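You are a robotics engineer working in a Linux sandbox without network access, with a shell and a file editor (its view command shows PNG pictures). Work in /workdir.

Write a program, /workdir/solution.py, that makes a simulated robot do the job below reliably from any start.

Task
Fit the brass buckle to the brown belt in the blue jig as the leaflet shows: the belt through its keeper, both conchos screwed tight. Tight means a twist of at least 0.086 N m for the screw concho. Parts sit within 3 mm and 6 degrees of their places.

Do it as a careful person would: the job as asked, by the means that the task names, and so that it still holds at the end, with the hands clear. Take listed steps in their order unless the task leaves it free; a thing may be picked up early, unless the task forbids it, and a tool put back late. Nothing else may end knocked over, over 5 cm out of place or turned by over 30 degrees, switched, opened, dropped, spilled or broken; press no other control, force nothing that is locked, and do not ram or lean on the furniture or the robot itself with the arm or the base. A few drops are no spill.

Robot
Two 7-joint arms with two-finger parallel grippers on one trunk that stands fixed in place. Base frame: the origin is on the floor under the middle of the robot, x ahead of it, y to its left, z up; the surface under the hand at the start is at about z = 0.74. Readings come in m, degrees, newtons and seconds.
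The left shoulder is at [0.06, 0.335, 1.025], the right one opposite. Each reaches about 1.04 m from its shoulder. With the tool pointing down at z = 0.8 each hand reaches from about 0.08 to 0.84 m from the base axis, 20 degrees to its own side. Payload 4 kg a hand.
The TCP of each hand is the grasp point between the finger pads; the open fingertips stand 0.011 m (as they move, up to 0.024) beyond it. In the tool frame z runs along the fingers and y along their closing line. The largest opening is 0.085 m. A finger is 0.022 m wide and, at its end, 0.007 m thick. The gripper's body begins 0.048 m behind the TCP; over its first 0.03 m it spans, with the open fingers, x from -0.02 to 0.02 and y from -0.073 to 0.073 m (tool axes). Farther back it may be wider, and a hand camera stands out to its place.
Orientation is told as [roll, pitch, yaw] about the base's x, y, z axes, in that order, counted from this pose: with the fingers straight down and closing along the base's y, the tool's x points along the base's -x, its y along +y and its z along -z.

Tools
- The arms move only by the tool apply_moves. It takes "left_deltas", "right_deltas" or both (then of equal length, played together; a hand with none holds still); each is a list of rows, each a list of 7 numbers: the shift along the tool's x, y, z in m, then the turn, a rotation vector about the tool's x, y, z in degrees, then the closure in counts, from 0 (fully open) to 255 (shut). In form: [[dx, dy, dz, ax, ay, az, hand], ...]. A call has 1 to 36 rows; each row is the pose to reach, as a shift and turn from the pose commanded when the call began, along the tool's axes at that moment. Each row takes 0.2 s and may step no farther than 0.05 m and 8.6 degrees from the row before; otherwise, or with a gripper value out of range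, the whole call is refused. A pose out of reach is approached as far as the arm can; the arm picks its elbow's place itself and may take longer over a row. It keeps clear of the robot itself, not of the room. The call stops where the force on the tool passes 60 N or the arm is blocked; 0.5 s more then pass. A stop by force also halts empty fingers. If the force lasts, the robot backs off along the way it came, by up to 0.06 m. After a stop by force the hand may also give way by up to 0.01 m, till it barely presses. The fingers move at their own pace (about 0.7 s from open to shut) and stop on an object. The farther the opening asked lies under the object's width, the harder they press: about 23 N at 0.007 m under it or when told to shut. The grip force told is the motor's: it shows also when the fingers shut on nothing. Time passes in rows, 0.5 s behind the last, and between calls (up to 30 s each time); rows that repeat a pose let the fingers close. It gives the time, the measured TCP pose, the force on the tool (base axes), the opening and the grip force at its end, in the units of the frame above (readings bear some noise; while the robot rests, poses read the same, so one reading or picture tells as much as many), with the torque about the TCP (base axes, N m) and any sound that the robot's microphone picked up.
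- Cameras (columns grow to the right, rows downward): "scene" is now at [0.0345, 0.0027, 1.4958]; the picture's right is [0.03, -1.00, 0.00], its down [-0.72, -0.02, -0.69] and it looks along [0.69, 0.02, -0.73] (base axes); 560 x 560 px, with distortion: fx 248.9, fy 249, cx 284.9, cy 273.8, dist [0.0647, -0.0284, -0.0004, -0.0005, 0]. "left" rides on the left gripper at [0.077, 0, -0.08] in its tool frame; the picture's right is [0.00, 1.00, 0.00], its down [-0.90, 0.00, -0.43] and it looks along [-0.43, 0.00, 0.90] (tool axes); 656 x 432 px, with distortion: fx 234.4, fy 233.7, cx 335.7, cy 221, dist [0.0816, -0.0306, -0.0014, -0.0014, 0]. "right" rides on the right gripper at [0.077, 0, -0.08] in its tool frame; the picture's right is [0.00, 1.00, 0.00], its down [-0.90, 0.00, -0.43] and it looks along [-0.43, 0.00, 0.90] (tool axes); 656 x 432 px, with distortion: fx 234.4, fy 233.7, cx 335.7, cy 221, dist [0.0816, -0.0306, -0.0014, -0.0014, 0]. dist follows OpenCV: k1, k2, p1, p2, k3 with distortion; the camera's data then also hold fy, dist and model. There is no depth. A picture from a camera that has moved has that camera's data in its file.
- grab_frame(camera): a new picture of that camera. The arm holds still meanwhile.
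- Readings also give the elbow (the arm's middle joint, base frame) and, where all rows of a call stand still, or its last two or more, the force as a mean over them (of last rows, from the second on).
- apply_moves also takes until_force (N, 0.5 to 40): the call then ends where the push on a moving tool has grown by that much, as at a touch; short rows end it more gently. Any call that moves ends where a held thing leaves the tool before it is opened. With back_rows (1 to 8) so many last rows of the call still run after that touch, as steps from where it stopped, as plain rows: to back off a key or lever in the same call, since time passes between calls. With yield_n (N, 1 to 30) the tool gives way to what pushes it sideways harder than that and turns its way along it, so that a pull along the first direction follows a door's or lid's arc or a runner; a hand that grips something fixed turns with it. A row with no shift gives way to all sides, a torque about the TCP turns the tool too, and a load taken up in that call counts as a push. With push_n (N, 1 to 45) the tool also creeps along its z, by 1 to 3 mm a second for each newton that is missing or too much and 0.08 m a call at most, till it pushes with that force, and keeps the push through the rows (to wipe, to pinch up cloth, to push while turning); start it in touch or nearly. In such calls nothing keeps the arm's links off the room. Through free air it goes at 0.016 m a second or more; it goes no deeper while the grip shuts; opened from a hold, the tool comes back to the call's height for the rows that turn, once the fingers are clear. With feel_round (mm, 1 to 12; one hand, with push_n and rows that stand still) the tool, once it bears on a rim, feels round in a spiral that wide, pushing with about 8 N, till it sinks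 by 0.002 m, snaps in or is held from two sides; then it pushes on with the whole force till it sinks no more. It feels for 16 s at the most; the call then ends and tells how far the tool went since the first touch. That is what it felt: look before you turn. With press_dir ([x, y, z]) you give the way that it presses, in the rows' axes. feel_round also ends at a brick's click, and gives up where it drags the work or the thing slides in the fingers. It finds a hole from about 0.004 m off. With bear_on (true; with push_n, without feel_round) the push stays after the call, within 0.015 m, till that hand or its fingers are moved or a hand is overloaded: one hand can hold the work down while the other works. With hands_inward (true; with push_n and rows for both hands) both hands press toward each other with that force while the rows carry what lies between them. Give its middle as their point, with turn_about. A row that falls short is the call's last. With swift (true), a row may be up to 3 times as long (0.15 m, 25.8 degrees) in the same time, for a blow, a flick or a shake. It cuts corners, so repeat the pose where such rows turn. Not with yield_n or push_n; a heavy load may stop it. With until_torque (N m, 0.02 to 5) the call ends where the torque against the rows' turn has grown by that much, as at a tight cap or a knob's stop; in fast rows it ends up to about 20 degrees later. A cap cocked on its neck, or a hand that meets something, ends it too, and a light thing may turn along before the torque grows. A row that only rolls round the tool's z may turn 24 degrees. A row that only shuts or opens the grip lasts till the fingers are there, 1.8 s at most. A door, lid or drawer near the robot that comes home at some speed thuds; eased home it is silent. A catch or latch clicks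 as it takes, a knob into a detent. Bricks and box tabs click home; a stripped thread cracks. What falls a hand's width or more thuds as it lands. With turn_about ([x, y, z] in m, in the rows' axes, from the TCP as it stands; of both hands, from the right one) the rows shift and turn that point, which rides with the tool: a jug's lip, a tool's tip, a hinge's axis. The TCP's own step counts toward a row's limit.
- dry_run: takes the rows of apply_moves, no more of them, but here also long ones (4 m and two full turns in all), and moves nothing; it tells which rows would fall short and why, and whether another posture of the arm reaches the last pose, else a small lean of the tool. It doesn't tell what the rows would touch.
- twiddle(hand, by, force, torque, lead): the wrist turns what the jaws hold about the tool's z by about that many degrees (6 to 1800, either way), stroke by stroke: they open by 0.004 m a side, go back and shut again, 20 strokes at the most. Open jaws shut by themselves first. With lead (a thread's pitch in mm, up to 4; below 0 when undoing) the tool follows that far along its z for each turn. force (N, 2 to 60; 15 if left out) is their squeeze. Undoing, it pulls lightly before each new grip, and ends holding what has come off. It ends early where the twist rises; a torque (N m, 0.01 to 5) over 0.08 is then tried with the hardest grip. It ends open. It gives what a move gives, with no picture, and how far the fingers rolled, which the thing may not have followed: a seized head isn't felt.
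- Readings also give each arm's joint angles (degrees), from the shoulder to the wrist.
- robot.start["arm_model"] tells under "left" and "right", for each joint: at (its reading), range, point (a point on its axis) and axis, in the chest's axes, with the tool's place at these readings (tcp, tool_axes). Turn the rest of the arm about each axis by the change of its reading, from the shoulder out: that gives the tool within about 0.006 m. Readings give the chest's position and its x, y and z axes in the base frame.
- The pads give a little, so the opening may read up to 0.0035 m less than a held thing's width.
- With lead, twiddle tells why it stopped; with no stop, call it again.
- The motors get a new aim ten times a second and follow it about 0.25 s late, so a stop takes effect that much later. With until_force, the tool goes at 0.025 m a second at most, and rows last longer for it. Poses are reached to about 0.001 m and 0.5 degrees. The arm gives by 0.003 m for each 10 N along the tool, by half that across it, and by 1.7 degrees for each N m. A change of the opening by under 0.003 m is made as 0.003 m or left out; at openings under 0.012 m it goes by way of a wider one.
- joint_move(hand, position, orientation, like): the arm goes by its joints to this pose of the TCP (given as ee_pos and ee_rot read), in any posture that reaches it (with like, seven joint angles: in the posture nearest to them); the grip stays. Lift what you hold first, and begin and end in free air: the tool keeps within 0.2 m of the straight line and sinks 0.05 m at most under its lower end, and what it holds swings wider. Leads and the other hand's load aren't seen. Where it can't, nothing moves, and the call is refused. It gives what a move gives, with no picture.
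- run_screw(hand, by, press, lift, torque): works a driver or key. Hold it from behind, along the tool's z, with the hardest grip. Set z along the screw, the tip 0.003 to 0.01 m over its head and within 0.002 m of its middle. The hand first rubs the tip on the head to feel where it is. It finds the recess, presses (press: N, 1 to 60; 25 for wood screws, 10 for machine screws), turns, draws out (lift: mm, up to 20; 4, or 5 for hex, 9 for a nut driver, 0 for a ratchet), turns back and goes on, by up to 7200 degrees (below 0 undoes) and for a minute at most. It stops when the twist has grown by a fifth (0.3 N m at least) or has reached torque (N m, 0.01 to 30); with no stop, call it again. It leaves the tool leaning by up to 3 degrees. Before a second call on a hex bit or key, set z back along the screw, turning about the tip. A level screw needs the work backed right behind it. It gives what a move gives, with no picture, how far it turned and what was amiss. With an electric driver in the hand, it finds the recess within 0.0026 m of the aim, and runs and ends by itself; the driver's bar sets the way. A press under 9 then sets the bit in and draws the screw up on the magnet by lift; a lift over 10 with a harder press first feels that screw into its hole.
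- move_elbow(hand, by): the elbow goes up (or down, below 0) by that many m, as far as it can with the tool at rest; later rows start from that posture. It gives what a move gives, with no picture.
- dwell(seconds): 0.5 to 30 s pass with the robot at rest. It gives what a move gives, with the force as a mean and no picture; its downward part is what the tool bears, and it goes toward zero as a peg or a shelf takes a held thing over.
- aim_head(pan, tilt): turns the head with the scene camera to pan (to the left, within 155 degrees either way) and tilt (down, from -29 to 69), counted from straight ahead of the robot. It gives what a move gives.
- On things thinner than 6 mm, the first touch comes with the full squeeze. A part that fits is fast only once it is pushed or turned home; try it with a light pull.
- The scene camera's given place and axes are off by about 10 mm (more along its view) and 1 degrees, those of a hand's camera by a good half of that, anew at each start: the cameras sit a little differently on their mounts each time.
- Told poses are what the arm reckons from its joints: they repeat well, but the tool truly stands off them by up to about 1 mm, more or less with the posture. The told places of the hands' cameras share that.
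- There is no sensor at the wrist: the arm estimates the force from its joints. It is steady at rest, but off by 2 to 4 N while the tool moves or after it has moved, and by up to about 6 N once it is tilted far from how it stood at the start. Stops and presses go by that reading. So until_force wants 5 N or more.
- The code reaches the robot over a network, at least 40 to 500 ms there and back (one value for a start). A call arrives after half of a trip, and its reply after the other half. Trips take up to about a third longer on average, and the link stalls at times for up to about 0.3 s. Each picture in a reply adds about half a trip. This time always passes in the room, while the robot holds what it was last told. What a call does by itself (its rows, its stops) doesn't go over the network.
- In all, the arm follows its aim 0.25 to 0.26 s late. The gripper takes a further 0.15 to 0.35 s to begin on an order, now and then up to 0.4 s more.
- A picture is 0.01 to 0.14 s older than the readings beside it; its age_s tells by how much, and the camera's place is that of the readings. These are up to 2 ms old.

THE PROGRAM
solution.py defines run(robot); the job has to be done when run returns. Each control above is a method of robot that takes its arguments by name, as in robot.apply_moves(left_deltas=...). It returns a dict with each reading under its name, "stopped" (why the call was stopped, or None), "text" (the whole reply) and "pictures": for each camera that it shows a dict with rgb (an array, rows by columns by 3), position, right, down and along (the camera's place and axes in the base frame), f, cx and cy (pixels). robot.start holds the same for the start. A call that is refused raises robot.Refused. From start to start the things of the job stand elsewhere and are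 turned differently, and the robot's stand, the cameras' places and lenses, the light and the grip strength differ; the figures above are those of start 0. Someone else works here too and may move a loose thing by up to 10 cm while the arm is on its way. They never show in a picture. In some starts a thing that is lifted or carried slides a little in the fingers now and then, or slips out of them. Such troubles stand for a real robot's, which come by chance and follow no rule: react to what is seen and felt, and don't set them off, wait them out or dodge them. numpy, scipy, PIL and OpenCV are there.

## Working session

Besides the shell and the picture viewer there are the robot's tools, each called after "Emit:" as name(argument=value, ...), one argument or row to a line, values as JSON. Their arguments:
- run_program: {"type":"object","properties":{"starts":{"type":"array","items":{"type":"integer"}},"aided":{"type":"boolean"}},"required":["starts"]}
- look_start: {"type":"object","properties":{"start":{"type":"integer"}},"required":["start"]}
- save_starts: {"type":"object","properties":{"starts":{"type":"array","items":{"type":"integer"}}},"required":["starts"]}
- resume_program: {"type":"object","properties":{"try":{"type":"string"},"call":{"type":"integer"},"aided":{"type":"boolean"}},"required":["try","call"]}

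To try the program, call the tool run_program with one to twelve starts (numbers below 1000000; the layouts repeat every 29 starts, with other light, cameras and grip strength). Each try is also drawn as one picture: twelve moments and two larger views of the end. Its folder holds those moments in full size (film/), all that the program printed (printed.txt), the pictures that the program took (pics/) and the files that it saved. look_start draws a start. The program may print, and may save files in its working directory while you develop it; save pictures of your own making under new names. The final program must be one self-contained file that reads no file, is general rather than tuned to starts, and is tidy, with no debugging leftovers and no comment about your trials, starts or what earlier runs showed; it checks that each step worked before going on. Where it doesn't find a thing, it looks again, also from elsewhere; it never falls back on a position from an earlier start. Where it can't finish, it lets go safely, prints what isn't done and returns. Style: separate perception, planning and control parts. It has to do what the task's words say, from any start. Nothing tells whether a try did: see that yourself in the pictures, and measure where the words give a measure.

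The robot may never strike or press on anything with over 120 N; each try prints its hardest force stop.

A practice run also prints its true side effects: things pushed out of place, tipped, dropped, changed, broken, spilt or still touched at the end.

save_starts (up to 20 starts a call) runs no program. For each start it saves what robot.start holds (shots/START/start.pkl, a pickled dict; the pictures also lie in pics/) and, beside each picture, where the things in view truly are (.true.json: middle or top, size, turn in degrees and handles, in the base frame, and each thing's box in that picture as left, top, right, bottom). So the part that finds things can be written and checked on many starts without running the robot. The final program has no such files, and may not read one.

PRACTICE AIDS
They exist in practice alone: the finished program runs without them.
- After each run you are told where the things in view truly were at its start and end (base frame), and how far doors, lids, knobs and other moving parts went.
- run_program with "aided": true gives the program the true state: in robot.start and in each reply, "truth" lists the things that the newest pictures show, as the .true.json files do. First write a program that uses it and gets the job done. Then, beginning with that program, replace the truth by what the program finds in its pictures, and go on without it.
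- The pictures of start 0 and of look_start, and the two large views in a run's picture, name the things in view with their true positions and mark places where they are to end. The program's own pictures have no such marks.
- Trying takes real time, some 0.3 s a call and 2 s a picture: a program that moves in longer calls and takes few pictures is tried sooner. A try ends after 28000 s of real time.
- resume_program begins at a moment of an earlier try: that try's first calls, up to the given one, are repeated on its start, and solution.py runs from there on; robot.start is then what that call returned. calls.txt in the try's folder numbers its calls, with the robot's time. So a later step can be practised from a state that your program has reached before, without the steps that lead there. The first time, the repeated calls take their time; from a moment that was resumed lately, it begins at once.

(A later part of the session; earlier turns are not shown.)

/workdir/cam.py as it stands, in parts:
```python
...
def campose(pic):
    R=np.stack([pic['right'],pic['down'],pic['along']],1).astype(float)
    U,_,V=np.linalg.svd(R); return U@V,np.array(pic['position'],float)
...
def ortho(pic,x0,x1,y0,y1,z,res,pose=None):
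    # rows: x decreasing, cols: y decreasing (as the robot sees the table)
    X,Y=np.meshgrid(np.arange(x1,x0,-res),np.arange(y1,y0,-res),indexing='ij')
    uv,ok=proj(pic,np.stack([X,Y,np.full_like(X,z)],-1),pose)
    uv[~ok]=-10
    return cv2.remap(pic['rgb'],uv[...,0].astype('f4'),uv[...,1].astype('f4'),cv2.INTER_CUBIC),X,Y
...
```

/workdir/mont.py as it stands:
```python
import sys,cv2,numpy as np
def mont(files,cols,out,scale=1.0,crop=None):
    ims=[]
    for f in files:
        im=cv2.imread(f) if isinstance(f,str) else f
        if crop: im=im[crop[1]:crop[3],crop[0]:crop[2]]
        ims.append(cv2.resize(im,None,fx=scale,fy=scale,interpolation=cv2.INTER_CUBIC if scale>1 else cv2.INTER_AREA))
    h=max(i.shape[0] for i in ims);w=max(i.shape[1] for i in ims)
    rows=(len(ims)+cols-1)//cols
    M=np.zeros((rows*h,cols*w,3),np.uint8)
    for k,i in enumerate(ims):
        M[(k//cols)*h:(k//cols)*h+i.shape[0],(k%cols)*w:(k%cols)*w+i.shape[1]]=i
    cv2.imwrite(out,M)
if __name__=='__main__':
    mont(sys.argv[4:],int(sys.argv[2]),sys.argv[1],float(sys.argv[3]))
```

```bash
cd /workdir; head -50 runs/005_start1/printed.txt | cut -c1-190
```

```text
right go [0.5, -0.5, 1.0] [0.0, 0.0, 0.0] err [0.9, 1.6, 0.5] [-0.1, 0.0, 0.0] F [-1.2, 2.3, -0.6] open 0.0851 j [-54, 36, -58, 83, 30, 78, 175] t 3.2
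left go [0.655, 0.1, 0.88] [0.0, 0.0, 0.0] err [0.0, -0.3, 0.0] [0.1, 0.2, -0.1] F [-1.2, -0.2, 1.1] open 0.0851 j [15, 54, -17, 52, 14, 75, 152] t 5.5
left go [0.655, 0.1, 0.85] [0.0, 0.0, 0.0] err [-0.7, 0.2, -0.5] [0.0, 0.0, -0.1] F [-1.4, 0.3, 0.4] open 0.0851 j [14, 56, -16, 55, 14, 70, 151] t 6.7
left go [0.705, 0.14, 0.8] [0.0, 0.0, 0.0] err [0.9, 0.3, 0.8] [0.0, -0.1, 0.3] F [-0.2, -0.1, 1.4] open 0.0851 j [11, 64, -16, 46, 15, 71, 157] t 8.4
left go [0.685, 0.1, 0.8] [0.0, -25.0, 0.0] err [-1.0, -0.1, 0.2] [-0.1, -25.0, -0.2] F [0.5, -0.4, -0.7] open 0.0851 j [22, 49, -5, 85, 32, 26, 129] t 10.4
left go [0.685, 0.18, 0.8] [0.0, -25.0, 0.0] err [0.1, -0.3, -0.2] [0.0, -25.1, 0.2] F [-0.1, -0.3, -0.5] open 0.0851 j [13, 47, -7, 91, 34, 21, 133] t 12.1
left go [0.685, 0.02, 0.8] [0.0, -25.0, 0.0] err [-0.1, -0.1, -0.2] [0.1, -25.0, -0.2] F [0.3, -0.9, -0.8] open 0.0851 j [30, 54, -5, 75, 31, 34, 125] t 14.0
left go [0.695, 0.1, 0.815] [0.0, -45.0, 0.0] err [-0.2, 0.2, 0.1] [-0.4, -44.8, 0.4] F [1.0, -1.2, -0.8] open 0.0851 j [54, 54, 41, 102, 38, -10, 101] t 16.0
left go [0.695, -0.14, 0.82] [0.0, -45.0, 0.0] err [-0.0, 0.9, -1.2] [0.4, -45.1, -0.2] F [0.0, -0.9, -1.0] open 0.0851 j [59, 64, 23, 64, 30, 29, 103] t 18.6
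left go [0.655, -0.13, 0.8] [0.0, -10.0, 0.0] err [0.1, -0.6, -0.3] [0.0, -10.2, 0.0] F [-0.1, -0.4, 1.2] open 0.0851 j [39, 72, -6, 27, 13, 73, 136] t 20.7
left go [0.655, 0.1, 0.82] [0.0, 0.0, 90.0] err [0.3, 0.5, -0.0] [0.0, -0.1, 90.0] F [-0.2, 0.4, -0.1] open 0.0851 j [23, 56, 6, 58, -5, 66, 72] t 24.6
left go [0.655, 0.18, 0.8] [0.0, 0.0, 90.0] err [0.0, -0.7, 0.2] [0.0, 0.1, 90.0] F [-0.4, 0.4, 0.9] open 0.0851 j [16, 54, 4, 66, -4, 60, 79] t 26.4
left go [0.655, 0.18, 0.8] [0.0, 20.0, 90.0] err [0.3, -0.1, -0.3] [-0.1, 20.0, 89.7] F [0.0, -0.6, 0.6] open 0.0851 j [0, 54, -8, 71, -17, 54, 96] t 28.1
left go [0.655, 0.13, 0.81] [0.0, -30.0, 90.0] err [0.4, -0.1, -0.5] [0.0, -30.0, 90.3] F [0.1, -0.9, 0.8] open 0.0851 j [36, 70, 18, 39, 9, 87, 61] t 30.6
left go [0.655, 0.24, 0.81] [0.0, -30.0, 90.0] err [-0.5, 0.9, 0.3] [0.1, -29.9, 89.8] F [1.2, -0.7, 0.3] open 0.0851 j [30, 62, 20, 59, 11, 72, 67] t 32.3
left go [0.635, 0.13, 0.83] [0.0, 0.0, 140.0] err [0.6, -0.6, -0.3] [0.1, 0.0, 139.9] F [-0.8, -0.7, 0.3] open 0.0851 j [27, 52, 17, 66, -15, 64, 30] t 35.6
left go [0.615, 0.1, 0.83] [0.0, 20.0, 180.0] err [0.0, -0.3, 0.2] [0.1, 19.8, -179.8] F [-0.3, -0.2, -1.6] open 0.0851 j [46, 44, 31, 93, -25, 31, -6] t 38.6
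left go [0.635, 0.1, 0.84] [0.0, 0.0, 225.0] err [0.1, 0.8, 0.0] [0.1, 0.3, -134.9] F [-0.1, 0.1, -0.4] open 0.0851 j [40, 56, 41, 64, -35, 71, -46] t 41.5
left go [0.655, 0.1, 0.81] [0.0, 0.0, 270.0] err [0.4, -0.8, -0.4] [-0.2, 0.1, -90.1] F [-0.3, 0.3, 0.4] open 0.0851 j [40, 63, 47, 59, -43, 74, -88] t 44.0
left go [0.655, 0.05, 0.81] [0.0, -30.0, 270.0] err [-0.3, 0.5, 0.4] [-0.2, -30.0, -90.0] F [-0.2, 0.3, 0.6] open 0.0851 j [27, 59, 32, 69, -64, 68, -68] t 46.1
left go [0.655, 0.16, 0.81] [0.0, -30.0, 270.0] err [-0.5, 0.1, 0.1] [0.1, -30.3, -90.1] F [-0.8, -0.2, 0.3] open 0.0851 j [17, 58, 33, 73, -63, 72, -57] t 47.9
left go [0.605, 0.2, 0.91] [0.0, 0.0, 270.0] err [-0.4, -0.9, 0.3] [0.2, 0.0, -89.7] F [-0.4, 0.2, 1.0] open 0.0851 j [39, 48, 52, 75, -37, 75, -78] t 49.7
left go [0.571, 0.377, 0.78] [0.0, 0.0, 303.0] err [0.4, 1.0, 0.4] [0.1, 0.1, -57.3] F [-0.3, -0.8, -0.5] open 0.0851 j [24, 55, 52, 93, -50, 58, -78] t 51.9
left go [0.571, 0.377, 0.8] [0.0, -40.0, 303.0] err [0.6, -0.6, 0.3] [0.1, -39.9, -57.2] F [-0.6, 0.1, -0.2] open 0.0851 j [-8, 50, 31, 106, -79, 66, -34] t 54.2
left go [0.541, 0.357, 0.78] [0.0, 0.0, 213.0] err [-0.3, 0.0, -0.1] [0.0, 0.0, -146.5] F [0.8, 1.0, 0.9] open 0.0851 j [17, 46, 33, 100, -34, 45, -1] t 59.0
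left go [0.561, 0.367, 0.8] [0.0, -40.0, 213.0] err [0.4, 0.2, -0.3] [-0.3, -40.0, -147.2] F [-0.2, 0.5, 1.1] open 0.0851 j [-4, 72, 26, 44, -33, 108, -9] t 61.3
left go [0.571, 0.377, 0.8] [0.0, -40.0, 123.0] err [-0.3, -0.8, 0.4] [0.2, -39.7, 123.0] F [0.3, -1.3, 0.6] open 0.0851 j [22, 64, 27, 63, 7, 81, 50] t 65.0
left go [0.571, 0.397, 0.79] [0.0, -20.0, 80.0] err [0.1, 0.0, 0.5] [-0.1, -20.3, 80.1] F [-0.4, -1.8, -0.4] open 0.0851 j [13, 45, 14, 97, 17, 38, 84] t 67.9
left go [0.54, 0.276, 0.78] [0.0, 0.0, 47.0] err [0.0, 0.3, -0.1] [-0.1, 0.3, 47.0] F [0.9, 0.0, -0.6] open 0.0851 j [-2, 44, -13, 98, 13, 40, 115] t 70.7
left go [0.53, 0.266, 0.8] [0.0, -40.0, 47.0] err [-0.4, 0.3, -0.6] [0.2, -40.0, 46.6] F [0.1, -0.8, -0.6] open 0.0851 j [60, 50, 41, 118, 38, 15, 65] t 73.0
left go [0.51, 0.246, 0.79] [0.0, -30.0, 137.0] err [-0.1, 0.0, 0.3] [0.0, -29.8, 137.1] F [0.3, -0.3, 1.4] open 0.0851 j [33, 59, 30, 74, -10, 78, 37] t 76.9
left go [0.5, 0.236, 0.8] [0.0, -40.0, 227.0] err [0.5, 0.0, 0.2] [-0.1, -40.0, -132.9] F [-0.5, 0.4, 1.5] open 0.0851 j [13, 61, 36, 78, -49, 93, -12] t 80.8
left go [0.54, 0.216, 0.79] [0.0, 0.0, 317.0] err [-0.2, -0.6, -0.6] [0.1, 0.2, -42.9] F [0.1, 0.7, -0.5] open 0.0851 j [49, 59, 65, 97, -59, 65, -103] t 85.6
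left go [0.54, 0.216, 0.79] [0.0, -30.0, 317.0] err [-0.6, 0.1, 0.3] [-0.1, -30.1, -43.1] F [1.0, 0.2, -0.7] open 0.0851 j [35, 48, 49, 123, -100, 53, -51] t 87.7
left go [0.5, 0.3, 0.95] [0.0, 0.0, 317.0] err [-0.2, 0.2, 0.2] [0.0, -0.1, -42.9] F [1.3, 0.9, 0.1] open 0.0851 j [50, 45, 84, 98, -46, 80, -97] t 89.8
left go [0.5, 0.5, 1.0] [0.0, 0.0, 90.0] err [0.3, -0.5, 0.6] [-0.1, -0.1, 90.0] F [0.8, -0.4, -0.1] open 0.0851 j [-4, 25, 26, 85, -11, 72, 121] t 96.5
right go [0.487, 0.052, 0.94] [0.0, 0.0, 0.0] err [-2.1, -1.6, -0.7] [0.0, -0.2, 0.0] F [0.1, 2.8, 0.6] open 0.0851 j [20, 48, -48, 67, 35, 78, 116] t 100.7
right go [0.487, 0.052, 0.86] [0.0, 0.0, -17.0] err [0.0, -0.7, 0.6] [0.0, 0.5, -16.8] F [-2.3, 1.9, 0.4] open 0.0851 j [21, 52, -42, 73, 34, 68, 98] t 102.2
right go [0.517, 0.002, 0.84] [0.0, -45.0, -17.0] err [0.6, 0.1, 0.4] [-0.4, -45.1, -16.8] F [-1.7, 0.7, 0.0] open 0.0851 j [49, 46, -14, 102, 78, 55, 44] t 104.8
right go [0.527, 0.112, 0.8] [0.0, -40.0, -17.0] err [-0.1, 0.1, 0.0] [0.4, -40.2, -17.2] F [-0.9, 1.2, -1.0] open 0.0851 j [52, 58, -18, 79, 69, 60, 57] t 106.6
right go [0.557, 0.092, 0.78] [0.0, 0.0, -17.0] err [-0.1, 0.1, -0.1] [0.1, 0.1, -17.2] F [-0.7, 2.2, -0.2] open 0.0851 j [26, 67, -41, 54, 40, 70, 103] t 108.9
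right go [0.487, 0.032, 0.85] [0.0, 0.0, -107.0] err [0.1, -0.1, 0.4] [0.2, -0.1, -107.0] F [-0.4, 1.4, -0.4] open 0.0851 j [27, 47, -24, 77, 20, 60, 18] t 112.5
right go [0.487, 0.092, 0.82] [0.0, -30.0, -107.0] err [0.0, -3.2, 1.7] [-0.3, -28.1, -106.8] F [0.1, 1.3, -0.5] open 0.0851 j [49, 81, -14, 8, 25, 117, 25] t 114.5
right go [0.457, 0.052, 0.85] [0.0, -10.0, -197.0] err [-0.3, -0.2, 0.8] [0.2, -10.0, 163.2] F [-0.1, 1.7, -1.4] open 0.0851 j [33, 48, -12, 73, 0, 66, -59] t 118.6
right go [0.6, 0.0, 0.9] [0.0, 0.0, -90.0] err [-0.8, -0.8, -0.3] [0.2, -0.2, -90.2] F [-1.2, 2.0, -0.5] open 0.0851 j [19, 55, -33, 53, 27, 78, 44] t 122.7
right go [0.655, 0.02, 0.83] [0.0, 0.0, -90.0] err [0.3, 0.2, 1.3] [0.0, 0.2, -89.8] F [-3.0, 2.4, -1.4] open 0.0851 j [23, 68, -30, 35, 28, 81, 50] t 124.6
right go [0.655, 0.02, 0.83] [0.0, 0.0, -90.0] err [-0.9, 0.4, -2.0] [0.0, 0.2, -90.3] F [-0.6, 2.1, -0.6] open 0.0851 j [23, 68, -30, 36, 28, 80, 50] t 126.1
right go [0.655, 0.02, 0.83] [0.0, 0.0, -90.0] err [0.2, 0.9, 0.6] [0.1, -0.3, -89.8] F [-1.0, 1.3, -0.1] open 0.0851 j [23, 68, -30, 35, 28, 81, 50] t 126.9
0 0.2 [ 0.3 -0.5  0.4] [0.2, -0.3, -89.8] [-1.0, 2.2, 0.4]
0 0.2 [ 0.   0.1 -0.1] [0.1, -0.3, -89.8] [-1.2, 2.2, 0.5]
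```

```bash
cd /workdir; sed -n 49,78p runs/005_start1/printed.txt | cut -c1-330; python3 mont.py v/m.png 2 1.3 runs/005_start1/snap_{j05,j06,k01,k03,u01,b01}.png
```

```text
0 0.2 [ 0.3 -0.5  0.4] [0.2, -0.3, -89.8] [-1.0, 2.2, 0.4]
0 0.2 [ 0.   0.1 -0.1] [0.1, -0.3, -89.8] [-1.2, 2.2, 0.5]
0 0.2 [-0.2  1.   0. ] [0.1, -0.3, -89.8] [-0.7, 1.1, -1.2]
0 0.5 [ 0.1 -0.2 -0.2] [0.1, -0.3, -89.8] [-0.7, 1.3, -1.3]
0 0.5 [0.  0.  0.2] [0.1, -0.3, -89.8] [-0.6, 1.2, -1.2]
0 -0.2 [ 0.   0.  -0.1] [0.1, -0.3, -89.8] [-0.5, 1.1, -1.3]
0 -0.2 [0. 0. 0.] [0.1, -0.3, -89.8] [-0.6, 1.0, -1.3]
0 -0.5 [0. 0. 0.] [0.1, -0.3, -89.8] [-0.5, 1.3, -1.2]
0 -1.0 [ 0.2 -1.2 -0.2] [0.1, -0.3, -89.8] [-1.5, 1.1, -0.1]
1 0.2 [0.  0.1 0.2] [0.2, -0.3, -89.8] [-1.3, 1.2, -0.1]
1 0.2 [ 0.   0.  -0.1] [0.1, -0.3, -89.8] [-1.4, 1.2, 0.2]
1 0.2 [0. 0. 0.] [0.1, -0.3, -89.8] [-1.3, 1.4, -0.1]
1 0.5 [0.7 0.4 0.2] [0.1, -0.3, -89.8] [0.1, 2.7, 0.8]
1 0.5 [ 1.3 -0.7  0.3] [0.2, -0.3, -89.8] [-0.8, 1.2, -0.3]
1 -0.2 [ 0.   0.2 -0.5] [0.1, -0.3, -89.8] [-0.5, 1.8, -0.9]
1 -0.2 [-0.9 -0.7  0.2] [0.2, -0.3, -89.8] [-0.3, 1.3, -1.5]
1 -0.5 [-0.1  0.4  0. ] [0.2, -0.3, -89.8] [-1.1, 1.1, -2.0]
1 -1.0 [-1.2  0.5  0.1] [0.2, -0.3, -89.8] [-0.2, 2.1, -1.3]
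2 0.2 [ 0.   0.1 -0.1] [0.1, -0.3, -89.8] [-0.4, 2.1, -1.2]
2 0.2 [0. 0. 0.] [0.1, -0.3, -89.8] [-0.4, 2.0, -1.2]
2 0.2 [-0.1  0.2 -0.6] [0.2, -0.3, -89.8] [1.0, 2.3, -0.7]
2 0.5 [-0.2 -0.1 -0.4] [0.1, -0.3, -89.8] [1.0, 2.0, -0.5]
2 0.5 [ 0.4  0.  -0.7] [0.2, -0.3, -89.8] [-0.2, 1.8, 0.3]
2 -0.2 [-0.3 -0.1  0.5] [0.1, -0.3, -89.8] [-1.6, 2.5, -0.9]
2 -0.2 [0.1 0.1 0.2] [0.2, -0.3, -89.8] [-1.6, 2.5, -0.8]
2 -0.5 [ 0.   0.  -0.1] [0.1, -0.3, -89.8] [-1.5, 2.5, -0.7]
2 -1.0 [ 0.  -0.2  1.4] [0.2, -0.3, -89.8] [-2.1, 3.2, -1.4]
[0.6553, 0.0203, 0.8311] [0.6553, 0.0203, 0.8312]
{'stopped': None, 'text': 'right hand would fall short: row 1, 2, 3 (row 1: joint 4 at its end (1 is at the shoulder); short by 0.059 m and 0.0 degrees; another posture of the arm reaches the last pose)', 'right hand would fall short': 'row 1, 2, 3 (row 1: joint 4 at its end (1 is at the shoulder); short by 0.059 m and 0.0 degre
```

View /workdir/v/m.png

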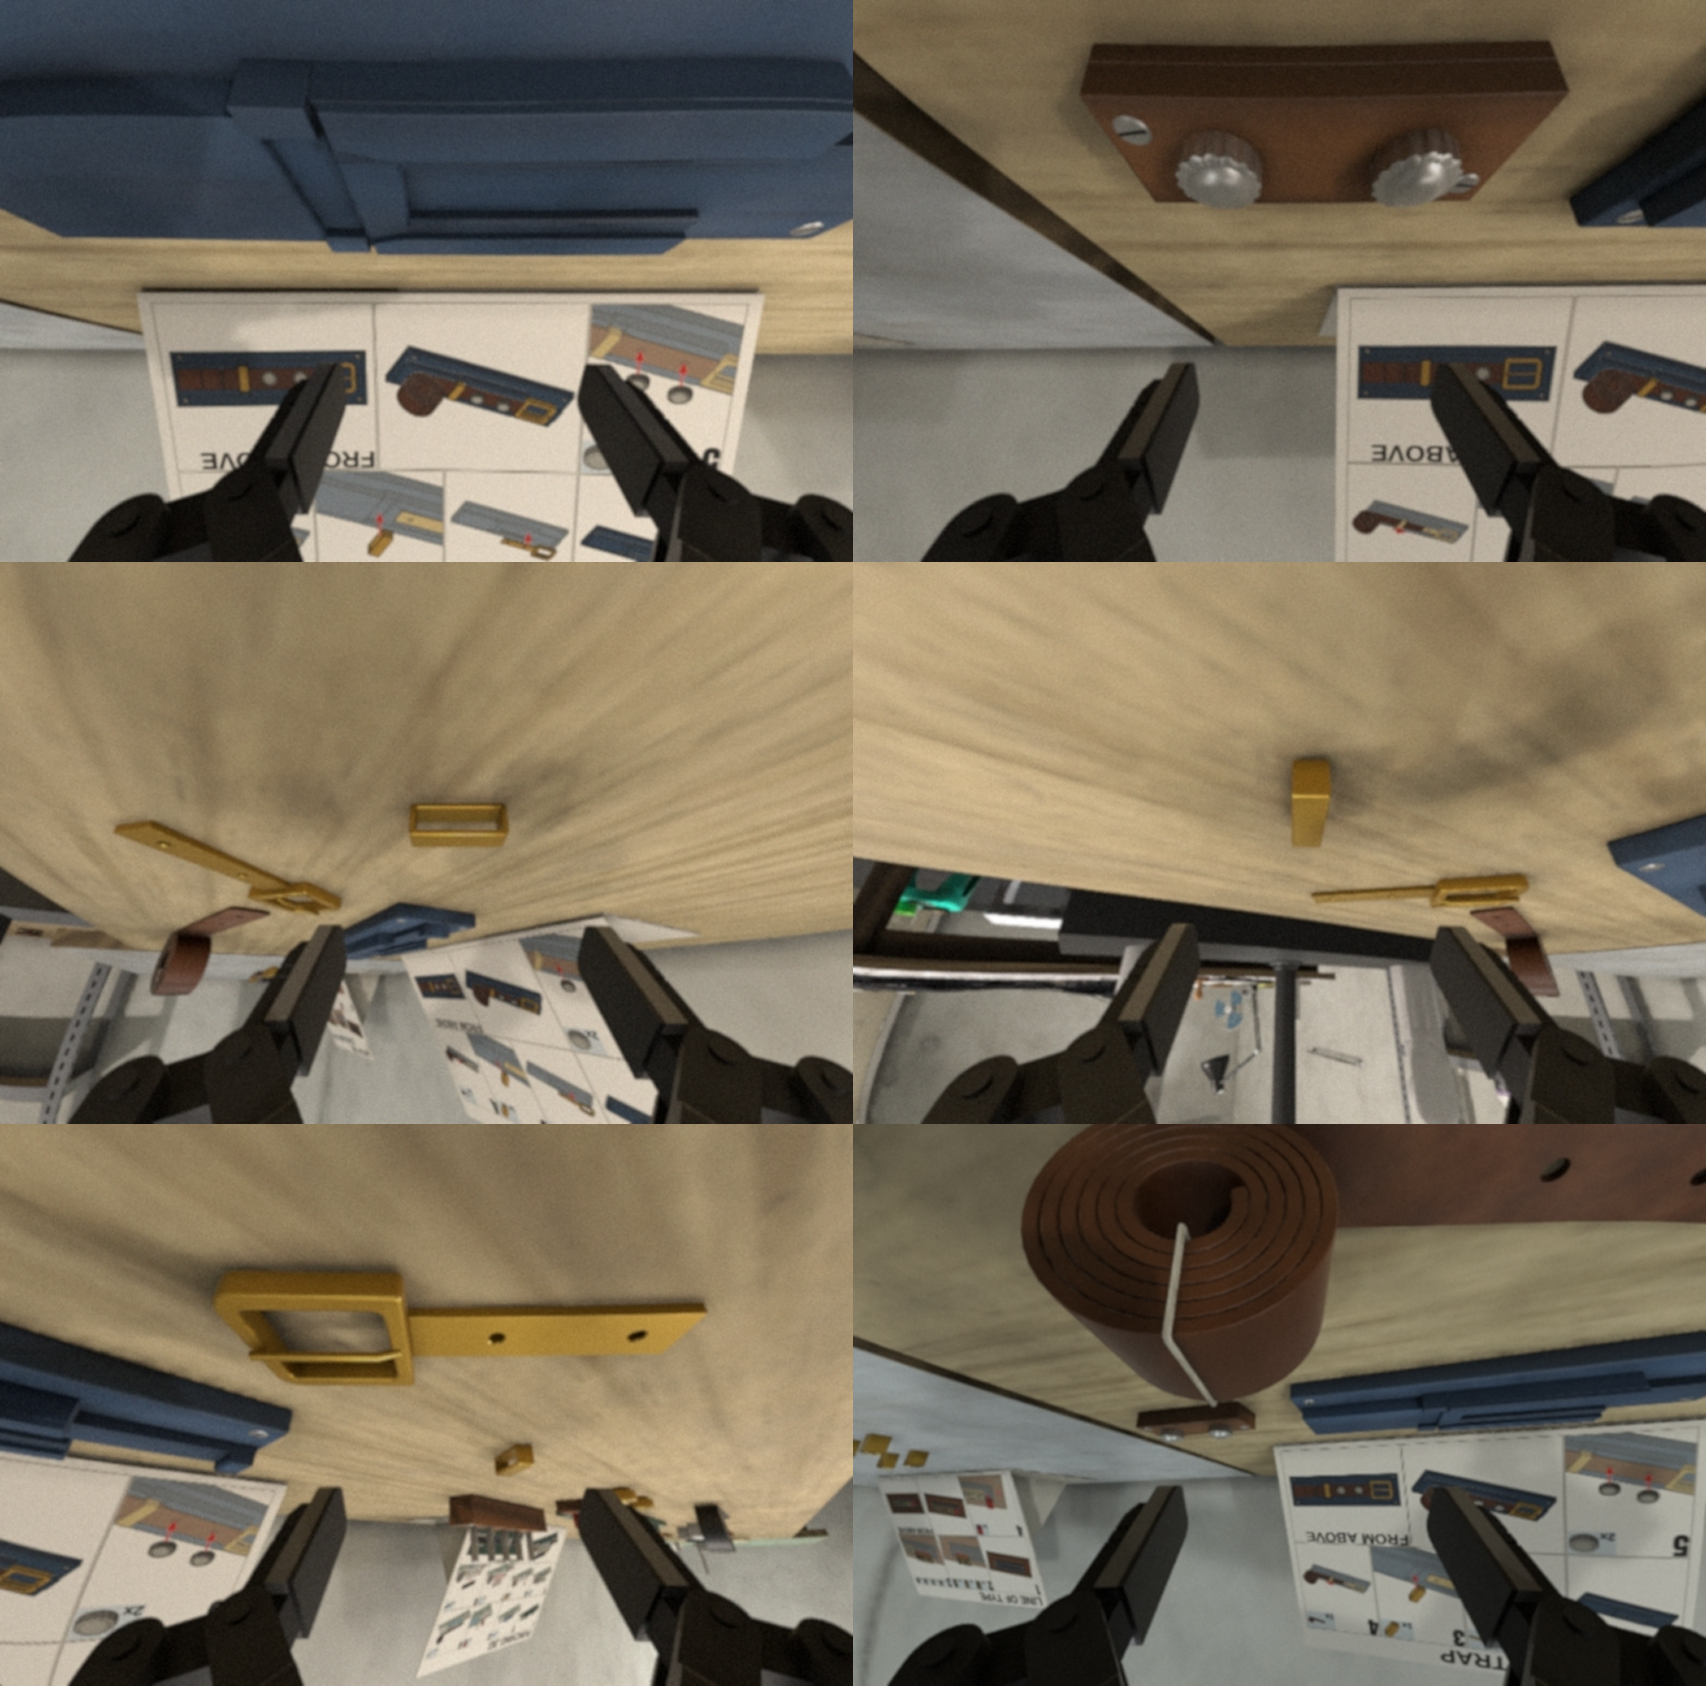

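```bash
cd /workdir; cat > t.py <<'E'
from cam import *
from mont import mont
m=np.load('m0.npy')
def cp(p,m):
    R,t=campose(p); return R@Rot.from_rotvec(m[3:6]).as_matrix(),t+R@m[:3]
ims=[]
for n in ['j03','j23','j25','j22']:
    p=pickle.load(open(f'runs/004_start0/snap_{n}.pkl','rb'))['pic']
    print(n,cp(p,m)[1])
    im,X,Y=ortho(p,0.7043-0.045,0.7043+0.045,-0.07,0.15,0.766,0.00015,cp(p,m))
    im=np.clip((im.astype(float)-10)*1.9,0,255).astype(np.uint8)[:,:,::-1].copy()
    for y in range(-60,150,10):
        c=int((0.15-y/1000)/0.00015); cv2.line(im,(c,0),(c,12),(0,0,255),1); cv2.putText(im,str(y),(c-10,26),0,0.4,(0,0,255),1)
    for x in range(-40,41,10):
        r=int((0.045-x/1000)/0.00015); cv2.line(im,(0,r),(12,r),(0,0,255),1); cv2.putText(im,str(x),(14,r+4),0,0.4,(0,0,255),1)
    ims.append(im)
mont(ims[:3],1,'v/m.png')
E
python3 t.py
```

```text
j03 [ 0.66381686 -0.0538237   0.87823585]
j23 [ 0.7081682  -0.04521978  0.91329195]
j25 [ 0.70680655 -0.03173147  0.93677013]
j22 [0.70619284 0.07399815 0.87613577]
```

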